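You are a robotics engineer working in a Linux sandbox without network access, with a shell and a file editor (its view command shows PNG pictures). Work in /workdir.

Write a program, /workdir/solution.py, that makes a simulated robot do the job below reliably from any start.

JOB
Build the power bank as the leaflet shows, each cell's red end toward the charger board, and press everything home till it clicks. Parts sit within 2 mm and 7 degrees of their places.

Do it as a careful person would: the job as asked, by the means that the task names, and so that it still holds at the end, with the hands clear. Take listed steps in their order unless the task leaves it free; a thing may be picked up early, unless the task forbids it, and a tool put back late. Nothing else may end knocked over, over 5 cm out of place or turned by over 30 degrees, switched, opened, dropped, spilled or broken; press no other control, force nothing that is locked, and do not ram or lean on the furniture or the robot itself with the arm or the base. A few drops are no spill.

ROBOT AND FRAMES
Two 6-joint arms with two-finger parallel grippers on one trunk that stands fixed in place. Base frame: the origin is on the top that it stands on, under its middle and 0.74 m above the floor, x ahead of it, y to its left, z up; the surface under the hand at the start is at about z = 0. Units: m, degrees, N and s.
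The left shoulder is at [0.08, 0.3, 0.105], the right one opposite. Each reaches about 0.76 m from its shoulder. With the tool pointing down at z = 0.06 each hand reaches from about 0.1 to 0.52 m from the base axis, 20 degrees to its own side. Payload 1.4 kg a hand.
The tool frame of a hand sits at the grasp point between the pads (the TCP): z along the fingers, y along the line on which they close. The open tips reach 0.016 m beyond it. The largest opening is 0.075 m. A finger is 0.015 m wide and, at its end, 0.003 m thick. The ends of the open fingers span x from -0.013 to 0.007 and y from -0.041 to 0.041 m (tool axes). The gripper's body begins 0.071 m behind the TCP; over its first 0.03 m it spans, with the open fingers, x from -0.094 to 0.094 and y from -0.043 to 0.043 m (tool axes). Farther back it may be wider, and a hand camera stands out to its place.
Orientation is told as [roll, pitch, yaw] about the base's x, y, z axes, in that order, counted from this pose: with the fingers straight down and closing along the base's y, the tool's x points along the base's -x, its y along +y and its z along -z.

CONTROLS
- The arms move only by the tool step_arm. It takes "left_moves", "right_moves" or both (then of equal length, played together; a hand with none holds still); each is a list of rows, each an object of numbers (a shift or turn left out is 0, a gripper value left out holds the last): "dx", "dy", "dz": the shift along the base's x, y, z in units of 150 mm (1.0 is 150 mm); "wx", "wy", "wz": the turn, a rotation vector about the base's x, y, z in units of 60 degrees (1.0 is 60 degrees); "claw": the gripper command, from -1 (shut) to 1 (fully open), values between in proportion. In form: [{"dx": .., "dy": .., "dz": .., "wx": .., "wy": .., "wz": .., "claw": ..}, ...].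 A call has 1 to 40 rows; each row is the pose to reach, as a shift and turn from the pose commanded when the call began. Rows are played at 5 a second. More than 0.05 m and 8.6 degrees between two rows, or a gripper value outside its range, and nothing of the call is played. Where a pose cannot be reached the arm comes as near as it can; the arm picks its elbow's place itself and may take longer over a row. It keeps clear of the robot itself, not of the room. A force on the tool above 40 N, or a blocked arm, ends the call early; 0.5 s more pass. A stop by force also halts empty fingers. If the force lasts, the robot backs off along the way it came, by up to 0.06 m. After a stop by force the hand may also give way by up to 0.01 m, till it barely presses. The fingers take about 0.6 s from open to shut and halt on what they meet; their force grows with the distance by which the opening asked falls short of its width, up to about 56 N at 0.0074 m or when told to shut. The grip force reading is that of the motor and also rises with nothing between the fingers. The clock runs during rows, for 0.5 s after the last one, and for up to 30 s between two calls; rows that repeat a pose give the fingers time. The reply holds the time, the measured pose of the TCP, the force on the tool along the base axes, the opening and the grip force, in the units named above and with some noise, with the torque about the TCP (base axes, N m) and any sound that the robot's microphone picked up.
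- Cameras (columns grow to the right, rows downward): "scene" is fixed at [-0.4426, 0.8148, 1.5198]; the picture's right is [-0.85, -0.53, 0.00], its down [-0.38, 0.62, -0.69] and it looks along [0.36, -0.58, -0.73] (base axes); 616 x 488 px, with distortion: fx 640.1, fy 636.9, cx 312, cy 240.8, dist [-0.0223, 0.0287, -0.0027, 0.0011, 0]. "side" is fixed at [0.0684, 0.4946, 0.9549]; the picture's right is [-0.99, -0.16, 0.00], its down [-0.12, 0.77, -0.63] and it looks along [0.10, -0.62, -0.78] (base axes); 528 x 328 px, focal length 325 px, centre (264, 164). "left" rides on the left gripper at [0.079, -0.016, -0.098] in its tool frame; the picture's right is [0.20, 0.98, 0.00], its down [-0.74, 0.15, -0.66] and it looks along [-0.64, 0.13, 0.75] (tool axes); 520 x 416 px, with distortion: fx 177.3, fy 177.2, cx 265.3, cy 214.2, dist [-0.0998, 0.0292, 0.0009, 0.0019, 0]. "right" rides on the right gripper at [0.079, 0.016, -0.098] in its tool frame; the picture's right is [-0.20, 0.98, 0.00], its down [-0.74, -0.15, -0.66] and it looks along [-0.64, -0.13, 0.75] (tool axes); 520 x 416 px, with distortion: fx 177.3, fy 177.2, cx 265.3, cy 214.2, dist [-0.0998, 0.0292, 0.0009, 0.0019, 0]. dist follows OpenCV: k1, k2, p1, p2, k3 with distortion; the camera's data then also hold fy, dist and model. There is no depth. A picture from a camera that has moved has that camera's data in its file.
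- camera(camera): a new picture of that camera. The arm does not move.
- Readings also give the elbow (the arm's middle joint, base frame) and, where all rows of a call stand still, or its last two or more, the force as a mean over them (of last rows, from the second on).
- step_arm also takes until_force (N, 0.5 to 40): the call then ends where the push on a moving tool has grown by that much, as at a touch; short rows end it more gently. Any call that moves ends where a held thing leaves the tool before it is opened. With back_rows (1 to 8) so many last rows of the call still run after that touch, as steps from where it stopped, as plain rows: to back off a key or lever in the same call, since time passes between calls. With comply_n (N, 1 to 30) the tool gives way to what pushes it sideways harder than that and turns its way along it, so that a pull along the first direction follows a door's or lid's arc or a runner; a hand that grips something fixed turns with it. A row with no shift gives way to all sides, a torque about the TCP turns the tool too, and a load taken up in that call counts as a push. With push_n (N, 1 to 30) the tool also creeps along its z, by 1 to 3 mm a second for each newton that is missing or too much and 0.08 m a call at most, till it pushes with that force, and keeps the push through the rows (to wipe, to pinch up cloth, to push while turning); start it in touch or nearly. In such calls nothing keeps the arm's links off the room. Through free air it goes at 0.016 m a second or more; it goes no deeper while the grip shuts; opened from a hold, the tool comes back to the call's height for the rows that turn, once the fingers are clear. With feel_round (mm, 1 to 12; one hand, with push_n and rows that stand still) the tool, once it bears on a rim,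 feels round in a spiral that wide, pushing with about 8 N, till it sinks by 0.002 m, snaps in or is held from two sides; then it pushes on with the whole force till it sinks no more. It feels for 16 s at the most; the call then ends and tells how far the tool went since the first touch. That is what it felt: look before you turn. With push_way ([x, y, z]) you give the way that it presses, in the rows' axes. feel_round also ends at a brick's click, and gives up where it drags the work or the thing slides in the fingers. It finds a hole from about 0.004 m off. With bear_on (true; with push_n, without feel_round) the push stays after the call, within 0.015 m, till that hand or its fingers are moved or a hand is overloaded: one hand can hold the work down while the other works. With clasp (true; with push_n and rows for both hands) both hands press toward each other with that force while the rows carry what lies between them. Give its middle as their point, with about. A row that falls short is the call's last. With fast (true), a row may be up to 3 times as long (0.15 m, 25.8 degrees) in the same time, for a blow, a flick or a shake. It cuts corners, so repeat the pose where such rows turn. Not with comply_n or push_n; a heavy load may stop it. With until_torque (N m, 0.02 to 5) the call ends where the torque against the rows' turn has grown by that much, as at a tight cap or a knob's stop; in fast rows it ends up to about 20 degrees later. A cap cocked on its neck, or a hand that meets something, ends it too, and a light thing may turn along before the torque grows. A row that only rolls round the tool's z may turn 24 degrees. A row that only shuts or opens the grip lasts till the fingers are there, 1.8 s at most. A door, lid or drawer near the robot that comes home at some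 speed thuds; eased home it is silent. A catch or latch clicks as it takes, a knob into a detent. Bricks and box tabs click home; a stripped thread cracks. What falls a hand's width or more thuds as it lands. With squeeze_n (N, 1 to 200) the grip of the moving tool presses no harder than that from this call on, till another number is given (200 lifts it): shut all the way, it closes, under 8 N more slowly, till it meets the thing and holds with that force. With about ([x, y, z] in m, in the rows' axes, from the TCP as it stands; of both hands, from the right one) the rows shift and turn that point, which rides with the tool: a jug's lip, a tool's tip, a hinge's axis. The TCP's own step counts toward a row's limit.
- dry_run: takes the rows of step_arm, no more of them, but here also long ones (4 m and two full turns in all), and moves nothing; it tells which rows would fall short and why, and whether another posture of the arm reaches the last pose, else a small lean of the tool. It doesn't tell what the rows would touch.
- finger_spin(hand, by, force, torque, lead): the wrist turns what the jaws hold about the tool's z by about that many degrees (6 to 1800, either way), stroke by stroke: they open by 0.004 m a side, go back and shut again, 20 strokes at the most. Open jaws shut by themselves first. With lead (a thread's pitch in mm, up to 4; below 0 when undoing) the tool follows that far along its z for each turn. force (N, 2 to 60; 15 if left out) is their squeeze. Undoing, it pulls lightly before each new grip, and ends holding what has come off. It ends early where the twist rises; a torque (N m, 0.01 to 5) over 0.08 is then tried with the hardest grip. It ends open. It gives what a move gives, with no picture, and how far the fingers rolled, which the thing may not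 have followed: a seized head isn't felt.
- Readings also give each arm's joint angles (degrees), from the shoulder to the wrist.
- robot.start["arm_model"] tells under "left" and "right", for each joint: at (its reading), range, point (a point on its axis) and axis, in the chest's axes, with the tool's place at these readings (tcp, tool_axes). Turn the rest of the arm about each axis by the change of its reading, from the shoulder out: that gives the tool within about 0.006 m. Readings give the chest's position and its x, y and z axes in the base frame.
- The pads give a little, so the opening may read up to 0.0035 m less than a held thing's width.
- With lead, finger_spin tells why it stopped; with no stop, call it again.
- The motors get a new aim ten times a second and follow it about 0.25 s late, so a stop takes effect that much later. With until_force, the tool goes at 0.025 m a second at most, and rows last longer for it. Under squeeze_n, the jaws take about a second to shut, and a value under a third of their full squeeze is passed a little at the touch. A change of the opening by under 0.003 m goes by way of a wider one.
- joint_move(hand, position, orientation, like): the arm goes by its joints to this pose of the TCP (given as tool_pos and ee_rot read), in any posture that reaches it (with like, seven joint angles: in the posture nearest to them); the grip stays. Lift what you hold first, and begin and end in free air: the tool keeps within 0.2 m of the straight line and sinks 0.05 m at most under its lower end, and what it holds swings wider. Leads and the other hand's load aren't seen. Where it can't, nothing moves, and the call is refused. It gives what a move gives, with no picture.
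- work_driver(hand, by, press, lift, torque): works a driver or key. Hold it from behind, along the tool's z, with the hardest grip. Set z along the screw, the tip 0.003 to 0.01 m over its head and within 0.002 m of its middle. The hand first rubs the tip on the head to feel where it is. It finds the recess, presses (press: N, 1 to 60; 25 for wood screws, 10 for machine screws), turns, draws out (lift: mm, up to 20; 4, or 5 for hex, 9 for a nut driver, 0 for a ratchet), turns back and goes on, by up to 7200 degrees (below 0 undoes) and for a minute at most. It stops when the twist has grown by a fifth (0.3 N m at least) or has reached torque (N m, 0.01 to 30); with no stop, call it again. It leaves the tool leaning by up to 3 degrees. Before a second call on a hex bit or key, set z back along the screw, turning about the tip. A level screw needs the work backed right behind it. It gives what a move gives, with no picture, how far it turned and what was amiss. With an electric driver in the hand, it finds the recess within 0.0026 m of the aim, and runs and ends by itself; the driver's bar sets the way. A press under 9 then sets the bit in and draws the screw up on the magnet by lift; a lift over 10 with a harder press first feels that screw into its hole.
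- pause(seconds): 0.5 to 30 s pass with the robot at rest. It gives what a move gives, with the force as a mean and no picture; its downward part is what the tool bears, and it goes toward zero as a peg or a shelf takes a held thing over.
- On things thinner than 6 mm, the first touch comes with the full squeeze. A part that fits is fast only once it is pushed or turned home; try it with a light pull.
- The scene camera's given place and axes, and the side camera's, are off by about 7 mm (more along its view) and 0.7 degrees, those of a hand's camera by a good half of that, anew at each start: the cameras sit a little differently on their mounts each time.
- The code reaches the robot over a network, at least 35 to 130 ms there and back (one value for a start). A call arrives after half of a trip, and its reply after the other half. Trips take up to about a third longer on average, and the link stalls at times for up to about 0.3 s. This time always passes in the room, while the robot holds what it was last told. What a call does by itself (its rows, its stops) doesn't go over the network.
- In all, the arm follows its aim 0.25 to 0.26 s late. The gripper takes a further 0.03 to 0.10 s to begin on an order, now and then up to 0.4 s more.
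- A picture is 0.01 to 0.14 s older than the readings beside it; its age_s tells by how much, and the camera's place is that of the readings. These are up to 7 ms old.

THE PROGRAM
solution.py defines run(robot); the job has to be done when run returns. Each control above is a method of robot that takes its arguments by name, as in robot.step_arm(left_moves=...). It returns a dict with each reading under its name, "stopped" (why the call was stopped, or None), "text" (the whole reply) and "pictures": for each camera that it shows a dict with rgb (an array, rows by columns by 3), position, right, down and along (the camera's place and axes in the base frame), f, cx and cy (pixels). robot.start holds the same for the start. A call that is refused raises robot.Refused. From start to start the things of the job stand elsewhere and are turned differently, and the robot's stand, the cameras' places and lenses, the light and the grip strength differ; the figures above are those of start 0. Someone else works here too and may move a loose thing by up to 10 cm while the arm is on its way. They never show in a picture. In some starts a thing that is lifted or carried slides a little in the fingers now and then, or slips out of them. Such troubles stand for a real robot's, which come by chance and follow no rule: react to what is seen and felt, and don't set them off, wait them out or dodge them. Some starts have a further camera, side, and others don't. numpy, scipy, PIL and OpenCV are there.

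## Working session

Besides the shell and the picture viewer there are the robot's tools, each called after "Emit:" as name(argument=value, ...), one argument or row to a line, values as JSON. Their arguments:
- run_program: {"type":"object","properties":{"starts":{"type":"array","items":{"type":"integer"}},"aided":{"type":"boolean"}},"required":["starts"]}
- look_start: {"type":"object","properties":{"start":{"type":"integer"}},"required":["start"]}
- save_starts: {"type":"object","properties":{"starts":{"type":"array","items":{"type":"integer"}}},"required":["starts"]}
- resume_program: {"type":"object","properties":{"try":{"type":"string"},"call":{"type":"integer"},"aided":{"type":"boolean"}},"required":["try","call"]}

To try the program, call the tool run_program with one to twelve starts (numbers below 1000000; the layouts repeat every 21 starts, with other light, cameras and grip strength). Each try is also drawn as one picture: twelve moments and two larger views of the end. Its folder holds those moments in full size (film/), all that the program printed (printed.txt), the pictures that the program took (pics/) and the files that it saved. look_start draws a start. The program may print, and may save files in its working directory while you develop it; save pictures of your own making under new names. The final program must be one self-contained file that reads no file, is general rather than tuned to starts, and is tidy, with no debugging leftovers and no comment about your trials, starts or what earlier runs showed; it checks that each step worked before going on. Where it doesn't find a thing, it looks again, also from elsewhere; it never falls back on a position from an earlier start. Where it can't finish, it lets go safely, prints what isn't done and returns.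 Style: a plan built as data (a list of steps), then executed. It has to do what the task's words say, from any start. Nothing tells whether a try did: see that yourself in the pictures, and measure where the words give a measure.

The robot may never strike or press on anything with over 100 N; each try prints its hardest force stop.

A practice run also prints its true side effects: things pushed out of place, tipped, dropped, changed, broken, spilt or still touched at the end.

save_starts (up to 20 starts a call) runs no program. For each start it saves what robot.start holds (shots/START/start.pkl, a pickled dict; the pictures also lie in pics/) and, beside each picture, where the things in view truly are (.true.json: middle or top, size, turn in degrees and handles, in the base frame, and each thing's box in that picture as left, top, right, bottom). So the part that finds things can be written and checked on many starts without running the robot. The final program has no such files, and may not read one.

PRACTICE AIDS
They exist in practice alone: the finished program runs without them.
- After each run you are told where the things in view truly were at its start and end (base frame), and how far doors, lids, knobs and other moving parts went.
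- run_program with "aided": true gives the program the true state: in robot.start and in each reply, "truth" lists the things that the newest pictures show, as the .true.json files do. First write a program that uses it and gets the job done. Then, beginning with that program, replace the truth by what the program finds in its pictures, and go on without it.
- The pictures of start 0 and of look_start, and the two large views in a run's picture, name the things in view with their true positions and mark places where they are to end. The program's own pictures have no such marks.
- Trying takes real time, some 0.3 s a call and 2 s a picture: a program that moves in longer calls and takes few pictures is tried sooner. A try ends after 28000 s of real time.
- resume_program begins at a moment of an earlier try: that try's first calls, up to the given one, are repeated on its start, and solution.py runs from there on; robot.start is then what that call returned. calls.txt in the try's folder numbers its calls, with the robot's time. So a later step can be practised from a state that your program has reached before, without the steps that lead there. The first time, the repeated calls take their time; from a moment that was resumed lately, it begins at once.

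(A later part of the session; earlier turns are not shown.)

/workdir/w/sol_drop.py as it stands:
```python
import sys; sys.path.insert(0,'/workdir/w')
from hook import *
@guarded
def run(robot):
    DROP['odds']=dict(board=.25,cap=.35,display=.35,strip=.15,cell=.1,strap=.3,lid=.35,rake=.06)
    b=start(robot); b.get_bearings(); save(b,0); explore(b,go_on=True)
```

```bash
cd /workdir; cat w/hook.py; cat w/mk.sh; diff <(cat src/*.py) w/sol_drop.py | head -150
```

```text
"""Development harness: logging, checkpoints, overlays."""
import sys; sys.path.insert(0,'/workdir/w')
import pickle, time, os, traceback
import bank
from bank import *
np.set_printoptions(precision=2,suppress=True,linewidth=200)
class Proxy:
    def __init__(s,robot,n=0): s.r=robot; s.n=n; s.start=robot.start; s.Refused=robot.Refused; s.t=0; s.truth=None
    def step_arm(s,**k):
        if s.n>LIMIT[0] or time.process_time()>1600: raise RuntimeError('too many calls')
        s.n+=1; r=s.r.step_arm(**k); s.t=r['t']; s.last=r
        s.odd(r)
        return r
    def odd(s,r):
        extra=[l for l in r['text'].split('\n') if not l.startswith(('left_','right_','chest','t:','truth','right joints allow','left joints allow','stops so far','head pan')) and l.strip()]
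        if r.get('stopped') or extra: log('   !!',r.get('stopped'),extra[:4])
    def camera(s,**k):
        s.n+=1; r=s.r.camera(**k); s.lastcam=r; s.truth=r.get('truth')
        if 'heard' in r['text']: log('  !! in camera call',[l for l in r['text'].split('\n') if 'heard' in l])
        return r
    def dry_run(s,**k):
        s.n+=1; r=s.r.dry_run(**k)
        if 'fall short' in r['text']: log('   ?? dry',len(k['right_moves']),r['text'].replace('\n',' ')[:230])
        if 'heard' in r['text']: log('  !! in dry run',r['text'])
        return r
    def pause(s,**k): s.n+=1; return s.r.pause(**k)
LIMIT=[2600]; RAW=[False]; P=[None]; DEPTH=[0]; F=[None]; VIEWS=[]
def log(*a):
    if P[0] is None: return
    if F[0] is None: F[0]=open('log.txt','w')
    print('[%d %.0fs]'%(P[0].n,P[0].t),*a,file=F[0],flush=True)
def short(x):
    if isinstance(x,np.ndarray) and x.shape==(4,4): return 'P(%.1f,%.1f,%.1f h%.1f t%.1f)'%(*x[:3,3],heading(x[:3,0]),min(angle_between(x[:3,2],UP),angle_between(x[:3,2],-UP)))
    if isinstance(x,Part): return '%s@%s'%(x.kind,short(x.pose))
    if isinstance(x,Step): return x.name
    if isinstance(x,Posture): return '%s(%d)'%('askew' if x.askew else 'flat',len(x.sights))
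    if isinstance(x,View): return 'v%d'%getattr(x,'n',-1)
    if isinstance(x,Pick): return 'Pick(%s y%d w%.0f o%.0f %s)'%(short(x.reach),x.grip.yaw,x.grip.width,x.opening,x.grip.tumble)
    if isinstance(x,Fit): return 'Fit(%s s%.2f v%.2f)'%(short(x.pose),x.support,x.seen)
    if isinstance(x,(list,tuple)): return '('+' '.join(short(i) for i in x[:6])+')' if len(x)<=6 else '[%d]'%len(x)
    if isinstance(x,np.ndarray): return str(x.round(2)) if x.size<=24 else 'arr'
    if isinstance(x,(float,np.floating)): return '%.2f'%x
    return str(x)[:40]
def trace(cls,name,after=None):
    if not hasattr(cls,name): return
    f=getattr(cls,name)
    def g(self,*a,**k):
        before=' '.join(short(x) for x in a)+' '+' '.join('%s=%s'%(n,short(x)) for n,x in k.items()); DEPTH[0]+=1
        try: r=f(self,*a,**k)
        except Trouble as e:
            DEPTH[0]-=1; log(' '*DEPTH[0]+name,before,'TROUBLE',e); raise
        DEPTH[0]-=1; log(' '*DEPTH[0]+name,before,'->',short(r),after(self,a,k,r) if after else ''); return r
    setattr(cls,name,g)
_look=Bench.look
def look(self):
    v=_look(self); v.n=P[0].n; v.fits=[]; v.truth=P[0].truth; VIEWS.append(v); return v
Bench.look=look
_fit=View.fit
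def fit(self,shape,*a,**k):
    f=_fit(self,shape,*a,**k)
    if hasattr(self,'fits'): self.fits.append(([n for n,s in [*SHAPES.items(),*LOOKS.items()] if s is shape][0],f))
    return f
View.fit=fit
def flush():
    for v in VIEWS:
        w=View(np.clip(v.rgb,0,255).round().astype(np.uint8),v.lens,v.joints,v.hand,v.mount,v.opening); w.n,w.fits,w.truth=v.n,v.fits,v.truth
        pickle.dump(w,open('v%d.pkl'%v.n,'wb'))
    VIEWS.clear()
def save(b,tag):
    r=b.robot; b.robot=b.arm.robot=None; pickle.dump((b,r.n),open('state_%s.pkl'%tag,'wb')); b.robot=b.arm.robot=r; flush(); log('=== SAVED',tag,'call',r.n)
def recal(b,run):
    import glob
    V=[pickle.load(open(f,'rb')) for f in sorted(glob.glob('/workdir/runs/%s/v*.pkl'%run))]
    for v in V: v.rgb=v.rgb.astype(np.float32)
    b.calibrate(V); b.loose=[p for p in b.loose if p.worth>.2]
def start(robot,state=None):
    if state:
        b,n=pickle.load(open('/workdir/runs/'+state,'rb')); P[0]=b.robot=b.arm.robot=Proxy(robot,n); b.todo=make_plan()[len(b.done):]; b.fumbles=0; return b
    P[0]=Proxy(robot); return Builder(P[0],make_plan())
lastfit=lambda s,a,k,r: short(a[0].fits[-1][1]) if a[0].fits else ''
err=lambda s,a,k,r: 'err %s F %s'%(short(offset(s.pose,a[0])),short(s.force))
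for n in ('choose','pick_up','align','insert','press','find','put_down','choose_shell','resting_place','seems_placed','recover','fetch','mend','fused','lower','find_shell','fasten','examine','kept_in_grip','stand_clear'): trace(Builder,n)
trace(Builder,'close_in',lambda s,a,k,r:'END '+short(VIEWS[-1].fits[-1][1])); trace(Bench,'locate',lambda s,a,k,r:versus(s,a[0].kind,a[0].pose) if r else '')
trace(Bench,'calibrate',lambda s,a,k,r:short(s.shell)+short(s.arm.chain.errors))
trace(Chain,'calibrate'); trace(Room,'measure',lambda s,a,k,r:short(s.wall)+short(s.stand)+str([(int(a),int(b)) for a,b in zip(s.leaflets,s.leaflets[1:]) if b-a>11]))
trace(Bench,'fit_mount',lambda s,a,k,r:short(offset(s.mount,s.given)))
trace(Bench,'get_bearings',lambda s,a,k,r:'\n'+'\n'.join('     %s %.2f'%(short(p),p.worth) for p in s.loose))
trace(Bench,'sight_shell',lastfit); trace(Bench,'sight_held',lambda s,a,k,r:lastfit(s,a,k,r)+' held '+short(s.held.pose)+' '+versus(s,s.held.kind,a[0].hand@s.held.pose))
trace(Arm,'settle',err); trace(Arm,'make_up',err); trace(Arm,'glide',err); trace(Arm,'push',err); trace(Arm,'grip',lambda s,a,k,r:'%.1f at %s'%(s.opening,short(s.pose)))
NAME={'shell':'shell','lid':'bank lid','cell':'green cell','strap':'strap','board':'charger','display':'display','cap':'button cap','red strip':'red contact','yellow strip':'yellow contact','black strip':'black contact'}
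def true_in_shell(kind,near,truth=None):
    truth=truth or P[0].truth or []; sh=[t for t in truth if 'bank shell' in t['name']]
    if not sh: return 'no shell'
    sh=sh[0]; S=frame(1000*np.array(sh['centre'])-(0,0,12),(0,0,sh['yaw']))
    c=[(carry(inverse(S),1000*np.array(t['centre'])),t) for t in truth if NAME[kind] in t['name']]
    if not c: return 'none'
    p,t=min(c,key=lambda x:length(x[0]-near)); return 'TRUE (%.1f,%.1f,%.1f) y%.0f t%.0f foot%.0f'%(*p,wrapped(t['yaw']-sh['yaw']),t['tilt'],1000*t['foot_top_z'][0])
def versus(b,kind,pose):
    if P[0] is None: return ''
    L=inverse(b.shell)@pose; m=carry(L,SHAPES[kind].middle)
    return 'EST (%.1f,%.1f,%.1f) y%.0f t%.0f '%(*m,heading(L[:3,0]),angle_between(L[:3,2],UP))+true_in_shell(kind,m)
def guarded(f):
    def run(robot):
        t=time.time()
        try: f(robot)
        except Exception: log(traceback.format_exc()); print(traceback.format_exc()[-600:])
        flush(); print('calls',P[0].n,'sim %.0f real %.0f cpu %.0f'%(P[0].t,time.time()-t,time.process_time()))
    return run

def report(b):
    """True state of everything in the shell."""
    truth=P[0].truth or []; sh=[t for t in truth if 'bank shell' in t['name']]
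    if not sh: return 'no shell'
    sh=sh[0]; S=frame(1000*np.array(sh['centre'])-(0,0,12),(0,0,sh['yaw'])); out=['shell %s %s'%(sh['centre'],sh['yaw'])]
    for t in truth:
        p=carry(inverse(S),1000*np.array(t['centre']))
        if t is not sh and abs(p[0])<100 and abs(p[1])<40: out.append('%s(%.0f,%.0f,%.0f y%.0f t%.0f)'%(t['name'].split()[-1] if 'strip' not in t['name'] else t['name'].split()[0],*p,wrapped(t['yaw']-sh['yaw']),t['tilt']))
    return ' '.join(out)
def explore(b,last=99,go_on=False):
    while b.todo and len(b.done)<=last:
        plan_drop(b)
        try: step=b.do_next()
        except Trouble as e:
            log('STEP FAILED',b.todo[0].name,e); save(b,'failed%d'%len(b.todo) if go_on else 'failed')
            if not go_on or b.held: break
            k=b.todo.pop(0).kind; b.loose=[p for p in b.loose if not (p.kind==k and p.strayed)]; continue
        b.look(); log('STATE',step.name,report(b)); save(b,len(b.done))
    b.stand_clear(); b.look()
DROP={'odds':{},'when':None,'rng':np.random.default_rng(),'b':None}
def plan_drop(b):
    r=DROP['rng']; k=b.todo[0].kind; DROP['b']=b
    DROP['when']=None if r.random()>=DROP['odds'].get(k.split()[-1],0) else ('lift',0) if r.random()<.3 else ('transit',r.uniform(.1,1)) if r.random()<.65 else ('hover',0)
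    DROP['rake']=r.random()<DROP['odds'].get('rake',0) and k in ('cap','display','cell','strap') 
def let_fall(arm,path):
    DROP['when']=None; log('FORCED DROP',DROP['b'].held.kind,short(arm.pose))
    arm.play(path,arm.opening+7); raise Trouble('the held thing left the tool')
_travel=Bench.travel
def travel(s,pose,opening=None):
    w=DROP['when']
    if w and w[0]=='transit' and s.held and s.held.kind!='shell':
        path=s.way(pose,opening); k=max(1,int(w[1]*(len(path)-1))); s.arm.play(path[:k]); let_fall(s.arm,(path[k:]+path[-1:]*3)[:3])
    _travel(s,pose,opening)
Bench.travel=travel
_settle=Arm.settle
def settle(s,pose,*a,**k):
    w=DROP['when']
    if w and w[0]=='hover' and DROP['b'].held:
        s.glide(nudged(pose,np.r_[DROP['rng'].normal(0,1.5,2),DROP['rng'].uniform(0,8),0,0,0])); let_fall(s,[s.goal]*3)
    _settle(s,pose,*a,**k)
Arm.settle=settle
_recover=Builder.recover
def recover(s):
    log('MISHAP',sys.exc_info()[1]); _recover(s)
Builder.recover=recover

_pick_up=Builder.pick_up
def pick_up(s,part,pick):
    _pick_up(s,part,pick); w=DROP['when']
    if w and w[0]=='lift' and part.kind!='shell':
        s.arm.glide(nudged(s.arm.pose,np.r_[DROP['rng'].normal(0,5,2),DROP['rng'].uniform(0,15),0,0,0])); let_fall(s.arm,[s.arm.goal]*3)
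Builder.pick_up=pick_up
trace(Builder,'rake')
_options=Builder.options
def options(s,part,step):
    if DROP.get('rake') and part in s.loose and not s.in_shell(part.middle):
        DROP['rake']=False; log('FORCED RAKE',short(part)); return iter(())
    return _options(s,part,step)
Builder.options=options
cat /workdir/src/*.py > /workdir/w/bank.py
1,2333c1,3
< """Builds the power bank with the right arm, guided by its hand camera.
< 
< Lengths are in mm and angles in degrees. A pose is a 4 x 4 matrix. The hand's frame is the
< tool's, moved out to the middle between the fingertips. A part's frame lies in the middle of
< its underside and has the shell's axes once the part is seated; the shell's x runs from the
< board to the far end.
< """
< import contextlib
< import functools
< import itertools
< import re
< from dataclasses import dataclass, field, replace
< 
< import cv2
< import numpy as np
< from scipy import ndimage
< from scipy.spatial import ConvexHull
< from scipy.spatial.transform import Rotation
< 
< 
< class Trouble(Exception):
<     """An attempt did not come off; the step may be tried again."""
< 
< 
< class Unreachable(Trouble):
<     """The arm cannot get to a pose; it has not moved."""
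< 
< 
< class Missing(Trouble):
<     """A search all over the table has failed."""
< 
< 
< # ---------------------------------------------------------------- poses
< 
< def frame(origin=(0, 0, 0), turn=(0, 0, 0)):
<     """The pose with this origin and this rotation vector."""
<     pose = np.eye(4)
<     pose[:3, :3] = cv2.Rodrigues(np.radians(np.array(turn, float)))[0]
<     pose[:3, 3] = origin
<     return pose
< 
< 
< def from_axes(origin, x, y, z):
<     u, _, v = np.linalg.svd(np.array([x, y, z], float).T)
<     pose = frame(origin)
<     pose[:3, :3] = u @ v
<     return pose
< 
< 
< def inverse(pose):
<     out = np.eye(4)
<     out[:3, :3] = pose[:3, :3].T
<     out[:3, 3] = -pose[:3, :3].T @ pose[:3, 3]
<     return out
< 
< 
< def carry(pose, points):
<     return np.asarray(points, float) @ pose[:3, :3].T + pose[:3, 3]
< 
< 
< def nudged(pose, step):
<     """The pose shifted by step[:3] and turned about its own origin by step[3:], in outer axes."""
<     out = frame(turn=step[3:]) @ pose
<     out[:3, 3] = pose[:3, 3] + step[:3]
<     return out
< 
< 
< def offset(pose, origin):
<     """The step that takes origin to pose; undoes nudged."""
<     turn = Rotation.from_matrix(pose[:3, :3] @ origin[:3, :3].T).as_rotvec(degrees=True)
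<     return np.r_[pose[:3, 3] - origin[:3, 3], turn]
< 
< 
< def raised(pose, height):
<     return frame((0, 0, height)) @ pose
< 
< 
< def levelled(pose, height=0):
<     return frame((*pose[:2, 3], height), (0, 0, heading(pose[:3, 0])))
< 
< 
< def turned(pose, turn):
<     return nudged(pose, np.r_[0, 0, 0, turn])
< 
< 
< def laid_flat(pose):
<     """The pose turned by the least angle so that one of its axes stands upright."""
<     axis = pose[:3, np.abs(pose[2, :3]).argmax()]
<     axis = axis * np.sign(axis[2])
<     return turned(pose, angle_between(axis, UP) * unit(np.cross(axis, UP)))
< 
< 
< def length(vectors):
<     return np.sqrt(np.einsum('...i,...i', vectors, vectors))
< 
< 
< def unit(vectors):
<     vectors = np.asarray(vectors, float)
<     return vectors / np.maximum(length(vectors), 1e-12)[..., None]
< 
< 
< def heading(vector):
<     return np.degrees(np.arctan2(vector[1], vector[0]))
< 
< 
< def direction(angle):
<     return np.array([np.cos(np.radians(angle)), np.sin(np.radians(angle)), 0])
< 
< 
< def wrapped(angle):
<     return (angle + 180) % 360 - 180
< 
< 
< def angle_between(a, b):
<     return np.degrees(np.arccos(np.clip(unit(a) @ unit(b), -1, 1)))
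< 
< 
< def first(items):
<     return items[0]
< 
< 
< def cheapest_first(candidates, rate, backlog=30):
<     """The rated options, the cheapest first. Each candidate begins with the least that it can cost, which rises;
<     its rating is a list of options that begin with their cost."""
<     rated = []
<     for candidate in candidates:
<         while rated and (rated[0][0] < candidate[0] + 1 or len(rated) > backlog):
<             yield rated.pop(0)
<         rated = sorted(rated + rate(*candidate), key=first)
<     yield from rated
< 
< 
< def either_way(angles):
<     return sorted({side * angle for angle in angles for side in (-1, 1)})
< 
< 
< def spread(*deviations):
<     return np.diag(np.square(deviations, dtype=float))
< 
< 
< UP = np.array([0, 0, 1.0])
< DOWN = frame(turn=(0, 180, 0))
< HALF_TURN = frame(turn=(0, 0, 180))
< UPRIGHT, FALLEN = frame(), frame(turn=(0, 90, 0))
< STRIPS = ('red strip', 'yellow strip', 'black strip')
< TIP = frame((0, 0, 16))
< 
< 
< # ---------------------------------------------------------------- shapes
```

```bash
cd /workdir; cat src/j_plan.py src/i_work.py
```

```text
# ---------------------------------------------------------------- the plan

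GENTLY = (3, 5, 6.5, 8, 9, 10, 11, 12, 13, 14.5, 16, 18)
FIRMLY = (4, 8, 12, 16, 20, 24)
HARD = (8, 14, 20, 24, 28, 32)


def straight_down(height):
    return [frame((0, 0, height)), frame()]


def one_end_first(way):
    """A cell has little room between the strips: one end dips in and slides up to its strip, then the rest follows."""
    return [frame((way * x, 0, z), (0, way * 8, 0)) for x, z in ((-3, 24.5), (-3, 14.5), (2, 14.5), (2, 5))]


def turned_in(way, beyond):
    """A strip only just fits between the walls: it enters turned, is squared up, and slides that way to its backing."""
    start, end = -14 * way, beyond * way
    return [frame((x, 0, z), (0, 0, yaw)) for x, z, yaw in ((start, 24, 22), (start, 9.8, 22), (end, 9.8, 0), (end / 2, 0, 0))]


def make_plan():
    """The leaflet's steps, in its order."""
    plan = [Step('charger board', 'board', (-73.7, 0, 8.4), straight_down(20), [(0, 3, 1.6), (-4.5, 21, 7.3)], FIRMLY),
            Step('button cap', 'cap', (-68.3, -11.3, 12.7), [frame((0, 0, z)) for z in (9, 0.8, 2.4)], [(0, 0, 15)], GENTLY),
            Step('display', 'display', (-73.6, 3, 9.6), straight_down(19), [(0, 0, 15.2)], GENTLY)]
    plan += [Step(kind, kind, (x, 0, 3.9), turned_in(way, beyond), [(-5 * way, y, 17) for y in (20, -20)], (4, 7), clicks=False)
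             for kind, x, way, beyond in (('red strip', -56, -1, 1.2), ('yellow strip', 14, 0, 0), ('black strip', 84, 1, 1.7))]
    plan += [Step(f'{lane} cell of the {row} row', 'cell', (x, y, 12.9), one_end_first(way), [(0, 0, 9), (20, 0, 9)], FIRMLY)
             for row, x, way in (('first', -21, -1), ('second', 49, 1))
             for lane, y in (('middle', 0), ('right', -22.05), ('left', 22.05))]
    plan += [Step(f'{row} strap', 'strap', (x, 0, 17.7), straight_down(10), [(0, y, 6) for y in (0, 22, -22)], FIRMLY)
             for row, x in (('first', -21), ('second', 49))]
    return plan + [Step('lid', 'lid', (0, 0, 21), straight_down(9), [(45, 0, 5.4), (30, 20, 5.4), (30, -20, 5.4)], HARD,
                        peeps=(45, -45))]


def run(robot):
    plan = make_plan()
    builder = Builder(robot, plan)
    try:
        builder.get_bearings()
        while plan:
            print(f'{builder.do_next().name}: in place')
    except (Trouble, robot.Refused) as trouble:
        print(f'Stopped: {trouble}. Not done: {", ".join(step.name for step in plan)}.')
    builder.stand_clear()
# ---------------------------------------------------------------- the work

SQUEEZE = 15
STROKE = 40
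SHELL_SIDES = Edges.joined(rectangle((-89, 89), (-34, 34), 5, 'white', 5)).points


@dataclass
class Step:
    """A part to put in.

    place: its seat in the shell's frame.
    stages: the poses, counted from the seat, through which it goes in; the first is clear of everything.
    presses: the points of it to press on, each with these forces (N) in turn.
    clicks: whether it clicks when it is home.
    peeps: how far aside to hold it for a look at the shell.
    """
    name: str
    kind: str
    place: tuple
    stages: list
    presses: list
    forces: tuple
    clicks: bool = True
    peeps: tuple = (0,)


class Builder(Bench):
    """Fetches the parts, puts them in and presses them home."""

    def __init__(self, robot, todo):
        super().__init__(robot, todo)
        self.placed, self.taken_from, self.fumbles = False, None, 0

    def landings(self, step, hold, grip):
        return landings(self.room, step.kind, hold, grip, [self.seat(step) @ stage for stage in step.stages], self.assembly())

    def turn_for(self, step, hold, grip):
        """The turn with which a part that is held so can go to its seat, or None."""
        for _, turn in self.landings(step, hold, grip)[:3]:
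            if self.can_reach(*(self.seat(step) @ step.stages[k] @ turn @ hold for k in (0, -1))):
                return turn
        return None

    def has_headroom(self, hand):
        """Whether the hand's body is over bare table wherever it comes as low as the holders."""
        balls = carry(hand, HAND_BALLS[headroom(hand) < 18, :3])
        return all(self.bare[length((TABLE - ball)[..., :2]) < 22].all() for ball in balls)

    def options(self, part, step):
        """Picks of the part, the easiest first: the cost, the pick, and how often the part has to be laid down on its way."""
        def rate(cost, pick):
            key = pick.hold.tobytes()
            if key not in costs:
                costs[key] = min((cost for cost, _ in self.landings(step, pick.hold, pick.grip)), default=np.inf)
            stops = 0 if costs[key] < np.inf else max(stops_for(part.kind, pick.hold), pick.stops)
            cost += RESTAGING * (stops - pick.stops) if stops else costs[key]
            cost += 3 * sum(np.allclose(pick.hold, hold) for hold in part.tried)
            hand = part.pose @ pick.reach
            return [(cost + 2 * RESTAGING * (not self.has_headroom(hand)), pick, stops)] if stops < 4 and headroom(hand).min() > 3 else []

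        costs, ways = {}, picks(self.room, part.kind, part.pose, self.others(part))
        if part.kind in ('cap', 'display') and self.in_shell(part.middle):
            ways = itertools.chain(ways, lane_picks(self.room, part.kind, part.pose, self.shell, self.others(part)))
        return cheapest_first(ways, rate)

    def lies_on_seat(self, part, step, height=3):
        error = min((offset(twin, self.seat(step)) for twin in twins(step.kind, part.pose)), key=length)
        return part.kind == step.kind and length(error[:2]) < 1.8 and error[2] < height and length(error[3:]) < 9

    def check_fallen_in(self, part):
        """A part that has fallen onto its own seat is left there, and so is one that has clicked into a later seat."""
        for step in self.todo if self.arm.clicked else self.todo[:1]:
            if part.strayed and self.fumbles < 3 and self.lies_on_seat(part, step):
                self.todo.sort(key=lambda other: other is not step)
                self.loose.remove(part)
                self.placed = True
                raise Trouble(f'the {part.kind} has fallen onto a seat')

    def choose(self, step):
        """Finds a part for the step and looks at it closely; returns that part, its fit, and how to pick it."""
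        for _ in range(8):
            part = self.find(step.kind)
            if fit := self.locate(part):
                self.check_fallen_in(part)
                for _, pick, stops in itertools.islice(self.options(part, step), 100):
                    if (self.can_reach(part.pose @ pick.reach, opening=pick.opening) and
                            (stops or self.turn_for(step, pick.hold, pick.grip) is not None)):
                        part.tried.append(pick.hold)
                        return part, fit, pick
                gap = SHAPES[part.kind].distance(carry(inverse(part.pose) @ self.shell, SHELL_SIDES)).min()
                if gap < 12 and not self.in_shell(part.middle):
                    self.misplaced = True
                    raise Trouble(f'the {part.kind} lies too close to the shell')
                part.spurned = self.in_shell(part.middle) or not self.rake(part, step)
        raise Missing(f'no {step.kind} was found that can be reached')

    def strokes(self, part, step):
        """Ways to push a part to where it can be picked, each after its cost: the shut hand's first pose, and its shift."""
        others, flat = self.others(part), laid_flat(part.pose)
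        flat = raised(flat, underside(part.kind, part.pose) - underside(part.kind, flat))
        for shift in (STROKE * direction(way) for way in range(0, 360, 30)):
            pushed = Part(part.kind, frame(shift) @ flat)
            corners = carry(pushed.pose, SHAPES[part.kind].corners)
            if (not any(np.allclose(frame(shift), old) for old in part.tried) and
                    all(shape.distance(carry(inverse(pose), corners)).min() > 5 for shape, pose in others) and
                    (best := next(self.options(pushed, step), None))):
                rough = 1 - self.bare[length((TABLE - pushed.middle)[..., :2]) < 15].sum() / 28
                for cost, hand in itertools.islice(pushes(self.room, part, shift, others), 5):
                    yield cost + best[0] / 4 + 8 * rough + 20 * (not self.has_headroom(hand)), hand, shift

    def rake(self, part, step):
        """Pushes a part that cannot be gripped where it lies a little way along; tells whether there was a way to."""
        self.loose.remove(part)
        strokes = sorted(self.strokes(part, step), key=first)
        self.loose.append(part)
        for _, hand, shift in strokes:
            if self.can_reach(hand, end := frame(shift) @ hand, opening=0):
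                part.tried.append(frame(shift))
                part.strayed = True
                self.travel(drawn_back(hand, load_of(0), CRUISE - 10), 0)
                self.arm.glide(hand, shake=0.6)
                self.arm.glide(end, pace=3)
                part.pose = frame(0.8 * shift) @ part.pose
                self.withdraw(frame(-0.1 * shift) @ end)
                return True
        return False

    def is_handy(self, shell, limit):
        """Whether the arm's strain stays under the limit at all the seats still to fill, with the shell lying so."""
        return all(any(self.room.strain(seat @ grip.hold(), load_of(grip.width, step.kind, grip.hold())) < limit
                       for seat in twins(step.kind, shell @ frame(step.place))
                       for grip in GRIPS[step.kind] if grip.fits and not grip.cost) for step in self.todo)

    def choose_shell(self, step):
        """If the shell lies awkwardly or in the way, and there is a better place: the shell, its fit, and how to pick it."""
        if self.misplaced or not self.is_handy(self.shell, 2.6):
            self.find_shell()
            self.misplaced = False
            shell = Part('shell', self.shell)
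            for _, pick in itertools.islice(picks(self.room, 'shell', self.shell, self.others(shell)), 12):
                if (self.can_reach(self.shell @ pick.reach, opening=75) and
                        self.resting_place(step, shell, pick.hold, pick.grip) is not None):
                    return shell, Fit(self.shell, ARM_SLACK), pick
        return None

    def close_in(self, part, far, pick):
        """Brings the open fingers to just over the part, and sights it from there."""
        def near():
            top = carry(part.pose, SHAPES[part.kind].corners)[:, 2].max()
            return drawn_back(part.pose @ pick.reach, load_of(pick.opening), top + 7)

        self.travel(near() @ frame((0, 0, -12)), pick.opening)
        for _ in range(3):
            self.arm.settle(near(), within=1.2)
            view = self.look()
            doubt = far.doubt + ARM_SLACK * (1, 1, 0.1, 0, 0, 1)
            close = view.fit(LOOKS[part.kind], far.pose, doubt, self.others(part), reach=3)
            if close.seen > 0.3 and close.support < 0.3:
                raise Trouble(f'the {part.kind} has moved')
            if close.support > 0.68:
                part.pose = close.pose
            if length((inverse(view.hand) @ near())[:2, 3]) < 1.8:
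                break

    def gripping(self, grip):
        return max(1.5, grip.width - 4.5) < self.arm.opening

    def pick_up(self, part, pick):
        arm, hand, roomy = self.arm, part.pose @ pick.reach, pick.opening > pick.grip.width + 7
        arm.glide(hand, pace=6, shake=0.6 * roomy)
        arm.make_up(hand, 1.6)
        if pick.grip.width < 6:
            arm.grip(pick.grip.width + 1.3, SQUEEZE)
        arm.grip(0, SQUEEZE)
        part.strayed, self.taken_from = True, hand
        if not self.gripping(pick.grip) or arm.opening > pick.widest:
            arm.grip(pick.opening)
            raise Trouble(f'the grip on the {part.kind} failed')
        slip = (inverse(hand) @ arm.pose)[:3, 3] * (1, 0, 1)
        self.loose = [other for other in self.loose if other is not part]
        self.held, self.grip, self.fumbles = replace(part, pose=inverse(pick.hold @ frame(slip))), pick.grip, 0
        arm.glide(raised(hand, 12))

    def bare_poses(self, kind, rest):
        """Poses in which a thing would lie on bare table with room all round, the handiest first."""
        spots = TABLE[::3, ::3]
        shell = SHAPES['shell'].distance(carry(inverse(self.shell), TABLE))
        free = self.bare | (shell < 8) if kind == 'shell' else self.bare & (shell > 0)
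        for part in self.loose:
            if part.worth:
                free &= SHAPES[part.kind].distance(carry(inverse(part.pose), TABLE + (0, 0, part.middle[2]))) > 2
        room = 5 * cv2.distanceTransform(np.pad(free, 1).astype(np.uint8), cv2.DIST_L2, 5)[1:-1, 1:-1]
        turns, costs = [frame(turn=(0, 0, yaw)) @ rest for yaw in range(0, 360, 15)], []
        for turn in turns:
            outline = cv2.convexHull(np.rint(carry(turn, SHAPES[kind].corners)[:, 1::-1] / 5).astype(np.int32) + 20)
            margin = cv2.erode(room, cv2.fillConvexPoly(np.zeros((41, 41), np.uint8), outline, 1))[::3, ::3]
            out = spots - self.arm.chain.foot
            cost = np.abs(length(out) - 250) / 60 + np.abs(unit(out) @ turn[:3, 0]) / 2
            if kind == 'shell':
                cost += length(spots - self.shell[:3, 3]) / 60 + angle_between(turn[:3, 0], self.shell[:3, 0]) / 90
            costs.append(np.where((margin > 12) & (spots[..., 0] > 10) & (spots[..., 1] < -20), cost + np.maximum(25 - margin, 0) / 5, np.inf))
        for index in np.argsort(costs, axis=None)[:np.isfinite(costs).sum()]:
            k, i, j = np.unravel_index(index, np.shape(costs))
            yield frame(spots[i, j]) @ turns[k]

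    def resting_place(self, step, thing, hold, grip):
        """A pose on the bare table for a thing that is held so, if possible one that takes the work further; or None."""
        def within_reach(pose):
            hand = pose @ hold
            return (self.room.strain(hand, load) < limit and self.room.strain(drawn_back(hand, load, CRUISE), load) < limit and
                    finger_room(hand, (opening,), self.others(thing)) > 2 and self.has_headroom(hand))

        def helps(pose):
            if thing.kind == 'shell':
                return self.is_handy(pose, 1.8)
            return next(self.options(Part(thing.kind, laid_flat(pose)), step), [np.inf])[-1] < stops

        load, opening = load_of(grip.width, thing.kind, hold), min(grip.width + 10, 75)
        for rest, stops in rests(thing.kind, hold):
            limit = 4 if tilt(rest @ hold) < 30 else 12
            poses, others = itertools.tee(filter(within_reach, itertools.islice(self.bare_poses(thing.kind, rest), 3000)))
            poses = itertools.chain(filter(helps, itertools.islice(poses, 1000 if thing.kind == 'shell' else 60)), others if self.held else ())
            for pose in itertools.islice(poses, 40):
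                if self.can_reach(pose @ hold, opening=opening):
                    return pose
        return None

    def put_down(self, step):
        """Lays the held thing on the table."""
        kind = self.held.kind
        for _ in range(5):
            if (pose := self.resting_place(step, self.held, inverse(self.held.pose), self.grip)) is None:
                break
            self.travel(raised(pose @ inverse(self.held.pose), CRUISE))
            view = self.look()
            self.sight_held(view, GRIPPED)
            under = carry(pose, SHAPES[kind].corners) * (1, 1, 0)
            shown = view.shows_table(under[view.in_sight(under, self.in_hand(view))])
            if not len(shown) or shown.mean() > 0.8:
                hand = pose @ inverse(self.held.pose)
                hand = raised(hand, max(0, 0.5 - finger_room(hand, (self.grip.width,), [], 0)))
                self.arm.settle(raised(hand, 6), within=1.5)
                self.arm.glide(hand, pace=4)
                self.arm.grip(max(self.grip.width, self.arm.opening) + 10)
                self.leave(laid_flat(pose))
                return self.withdraw(hand)
            self.votes[0, length((TABLE - pose[:3, 3])[..., :2]) < 20] = 1
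        raise Trouble(f'there is no room to lay the {kind} down')

    def leave(self, pose):
        """Takes note that the thing that was held now lies at about this pose."""
        if self.held.kind == 'shell':
            self.shell = levelled(pose)
        else:
            self.loose.append(replace(self.held, pose=pose, worth=20))
        self.held = None

    def withdraw(self, hand):
        self.arm.glide(drawn_back(hand, self.load(), 36))

    def fetch(self, step):
        """Gets a part into the hand so that it can go to its seat; returns its turn there."""
        for _ in range(5):
            if not self.held:
                part, far, pick = self.choose_shell(step) or self.choose(step)
                self.close_in(part, far, pick)
                self.pick_up(part, pick)
            if self.held.kind == step.kind and not self.misplaced and (turn := self.turn_for(step, inverse(self.held.pose), self.grip)) is not None:
                return turn
            self.put_down(step)
        raise Trouble(f'the {step.kind} cannot be turned to suit its seat')

    def hand_at(self, step, stage, turn):
        """The hand's pose for a stage of the step, as low as the fingers have room to go."""
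        hand = self.seat(step) @ stage @ turn @ inverse(self.held.pose)
        return raised(hand, min(22, drop_height(hand, self.grip, self.assembly())))

    def peep(self, step, turn, aside):
        """Carries the part over the shell, and sights both; returns the shell's pose."""
        for _ in range(3):
            hand = self.hand_at(step, frame((0, aside, 0)) @ step.stages[0], turn)
            self.travel(raised(hand, max(0, CRUISE - 2 - carry(hand, self.load())[:, 2].min())))
            view = self.look()
            if not self.sight_held(view, GRIPPED):
                raise Trouble(f'the {step.kind} is not where it was gripped')
            if self.sight_shell(view):
                return self.shell
            self.find_shell()
        raise Trouble('the shell is not seen from over the seat')

    def align(self, step, turn):
        """Brings the held part to just over its seat."""
        poses = []
        for aside in step.peeps:
            with contextlib.suppress(Unreachable):
                poses.append(self.peep(step, turn, aside))
        if not poses or length(offset(poses[0], poses[-1])) > 5:
            raise Trouble('the shell has moved')
        self.shell = nudged(poses[0], offset(poses[-1], poses[0]) / 2)
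        for _ in range(5):
            self.arm.settle(self.hand_at(step, step.stages[0], turn), within=0.5)
            view = self.look()
            if not self.sight_held(view, STEADY) or not (any(step.peeps) or self.sight_shell(view)):
                raise Trouble(f'the {step.kind} or the shell has moved')
            if length(offset(view.hand, self.hand_at(step, step.stages[0], turn))[:2]) < 0.6:
                break

    def lower(self, hand):
        """Moves the held part on in short stretches, shaking it in; tells whether it got there."""
        start = self.arm.chain.pose(self.arm.goal)
        way = offset(hand, start)
        for share in np.linspace(0, 1, int(length(way[:3]) / 8) + 2)[1:]:
            pose = nudged(start, share * way)
            for shake in (0.6, 1):
                self.arm.glide(pose, pace=4, shake=shake)
                if self.arm.pose[2, 3] - pose[2, 3] < 2.3:
                    break
            else:
                return False
        return True

    def kept_in_grip(self):
        """Whether the held part has stayed put between the pads, as far as a picture tells."""
        before = self.held.pose
        self.sight_held(self.look(), STEADY, self.assembly())
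        change = offset(self.held.pose, before)
        return length(change[:3]) < 2.5 and length(change[3:]) < 6

    def insert(self, step, turn):
        self.align(step, turn)
        hands = [self.hand_at(step, stage, turn) for stage in step.stages[1:]]
        lowered = all(map(self.lower, hands))
        if lowered and len(hands) == 1:
            self.arm.make_up(raised(hands[0], self.arm.pose[2, 3] - hands[0][2, 3]), 0.8)
        if not (lowered and self.kept_in_grip() or self.arm.clicked):
            raise Trouble(f'the {step.kind} does not go in')
        self.held, self.placed = None, True
        self.arm.grip(self.grip.width + self.grip.slack)
        self.withdraw(hands[-1])

    def pressing_pose(self, step, point):
        """The shut hand on a point of the seated part; it keeps clear of the rest, and crosses a part that is thin."""
        def cost(hand):
            thin = np.ptp(carry(inverse(hand) @ self.seat(step), SHAPES[step.kind].corners)[:, 1]) < 6
            return (self.room.strain(hand, load_of(0)) + length(offset(hand, now)[3:]) / 60 + tilt(hand) / 6 +
                    9 * thin + 9 * (finger_room(hand, (0,), self.assembly()) < 0.3))

        now = self.arm.pose
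        return min((self.seat(step) @ Grip(point, yaw, 0, -2).hold(pitch)
                    for yaw in range(0, 360, 90) for pitch in either_way((0, 12, 24))), key=cost)

    def press(self, step, point):
        """Presses on a point of the part with the shut fingertips, harder each time, until it clicks.

        Tells whether the fingertips met the part at the height that it has on its seat.
        """
        arm, hand, load = self.arm, self.pressing_pose(step, point), load_of(0)
        near, heard = drawn_back(hand, load, max(hand[2, 3] + 8, 31)), len(arm.sounds)
        if length(offset(near, arm.pose)[3:]) > 30:
            self.travel(drawn_back(hand, load, CRUISE), 0)
        arm.settle(near, 0, within=1)
        arm.glide(hand, pace=4)
        level = True
        for force in step.forces:
            if len(arm.sounds) > heard or not level:
                break
            arm.push(hand, force)
            level = -4.5 < arm.pose[2, 3] - hand[2, 3] < 3.5
        arm.play([arm.solve(hand)])
        self.withdraw(hand)
        return level

    def seems_placed(self, step):
        """Whether a picture leaves it likely that the part lies on its seat."""
        view = self.look()
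        self.sight_shell(view)
        fit = view.fit(LOOKS[step.kind], self.seat(step), SEATED, self.assembly())
        return fit.support > 0.3 or fit.seen < 0.3

    def fasten(self, step):
        """Presses the placed part home; tells whether it is there."""
        arm = self.arm
        level = all(arm.clicked or self.seems_placed(step) and self.press(step, point) for point in step.presses)
        if 'pop' in arm.sounds and arm.sounds.count('snap') < 2 and step.kind != 'lid':
            self.mend()
        self.fumbles += arm.sounds.count('pop')
        return arm.clicked or level and not step.clicks

    def mend(self):
        """A pop may have come from a part that was seated earlier: presses on these, the latest first, until one clicks back."""
        arm, heard = self.arm, len(self.arm.sounds)
        for step in reversed(self.done):
            if step.clicks and arm.fastened(heard) < 1:
                self.press(step, step.presses[-1])
        mended = arm.fastened(heard) > 0
        del arm.sounds[heard:]
        if mended:
            arm.sounds.remove('pop')

    def examine(self, step):
        """Looks at a part that was not felt to go home; tells whether it is home all the same.

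        Unless it lies well and is worth pressing again, it counts as loose.
        """
        if step.kind != 'lid':
            self.find_shell()
        part = Part(step.kind, self.seat(step), 20, strayed=True)
        self.loose.append(part)
        self.fumbles += 1
        self.placed = bool(self.locate(part)) and self.lies_on_seat(part, step) and (self.fumbles < 3 or not step.clicks)
        if self.placed:
            self.loose.remove(part)
        return self.placed and not step.clicks

    def recover(self):
        """After a mishap: rises clear and finds the arm's aim again; notes a part that is lost, or needs a new grip."""
        arm, hand = self.arm, self.arm.pose
        with contextlib.suppress(Trouble):
            arm.grip(0 if self.held or arm.opening < 1.5 else arm.opening + 3)
        with contextlib.suppress(Trouble):
            arm.settle(drawn_back(hand, self.load(), CRUISE), within=1, tries=4)
        self.fumbles += 1
        if self.held and not self.gripping(self.grip):
            pose = laid_flat(hand @ self.held.pose)
            self.misplaced |= self.held.kind == 'shell'
            self.leave(raised(pose, 11 * self.in_shell(pose[:3, 3]) - underside(self.held.kind, pose)))
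        elif self.held and self.fumbles > 2:
            self.grip = replace(self.grip, fits=False)

    def do_next(self):
        """Carries the next step out, trying again after each mishap; returns that step."""
        self.placed, self.arm.sounds, patience = False, [], 12
        while patience > 0:
            step, patience = self.todo[0], patience - 1
            try:
                if not self.placed:
                    turn = self.fetch(step)
                    self.arm.sounds = []
                    self.insert(step, turn)
                if self.fasten(step) or self.examine(step):
                    if self.arm.fastened() < step.clicks:
                        print(f'{step.name}: a part has popped loose and has not clicked back')
                    self.done.append(self.todo.pop(0))
                    return step
            except Trouble as trouble:
                print(f'{step.name}: {trouble}')
                patience -= 3 * isinstance(trouble, Missing)
                self.recover()
        raise Trouble(f'the {step.name} could not be put in')

    def stand_clear(self):
        """Lays down what the hand still holds, if need be where it came from, and lifts the hand away."""
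        if self.held:
            with contextlib.suppress(Trouble):
                self.put_down(self.todo[0])
        if self.held:
            with contextlib.suppress(Trouble):
                self.travel(raised(self.taken_from, 1))
                self.arm.grip(self.grip.width + 6)
                self.held = None
        with contextlib.suppress(Trouble):
            next(self.looks_from([raised(pose, 30) for pose in self.outlooks(FIRST_LOOKS)]), None)
```

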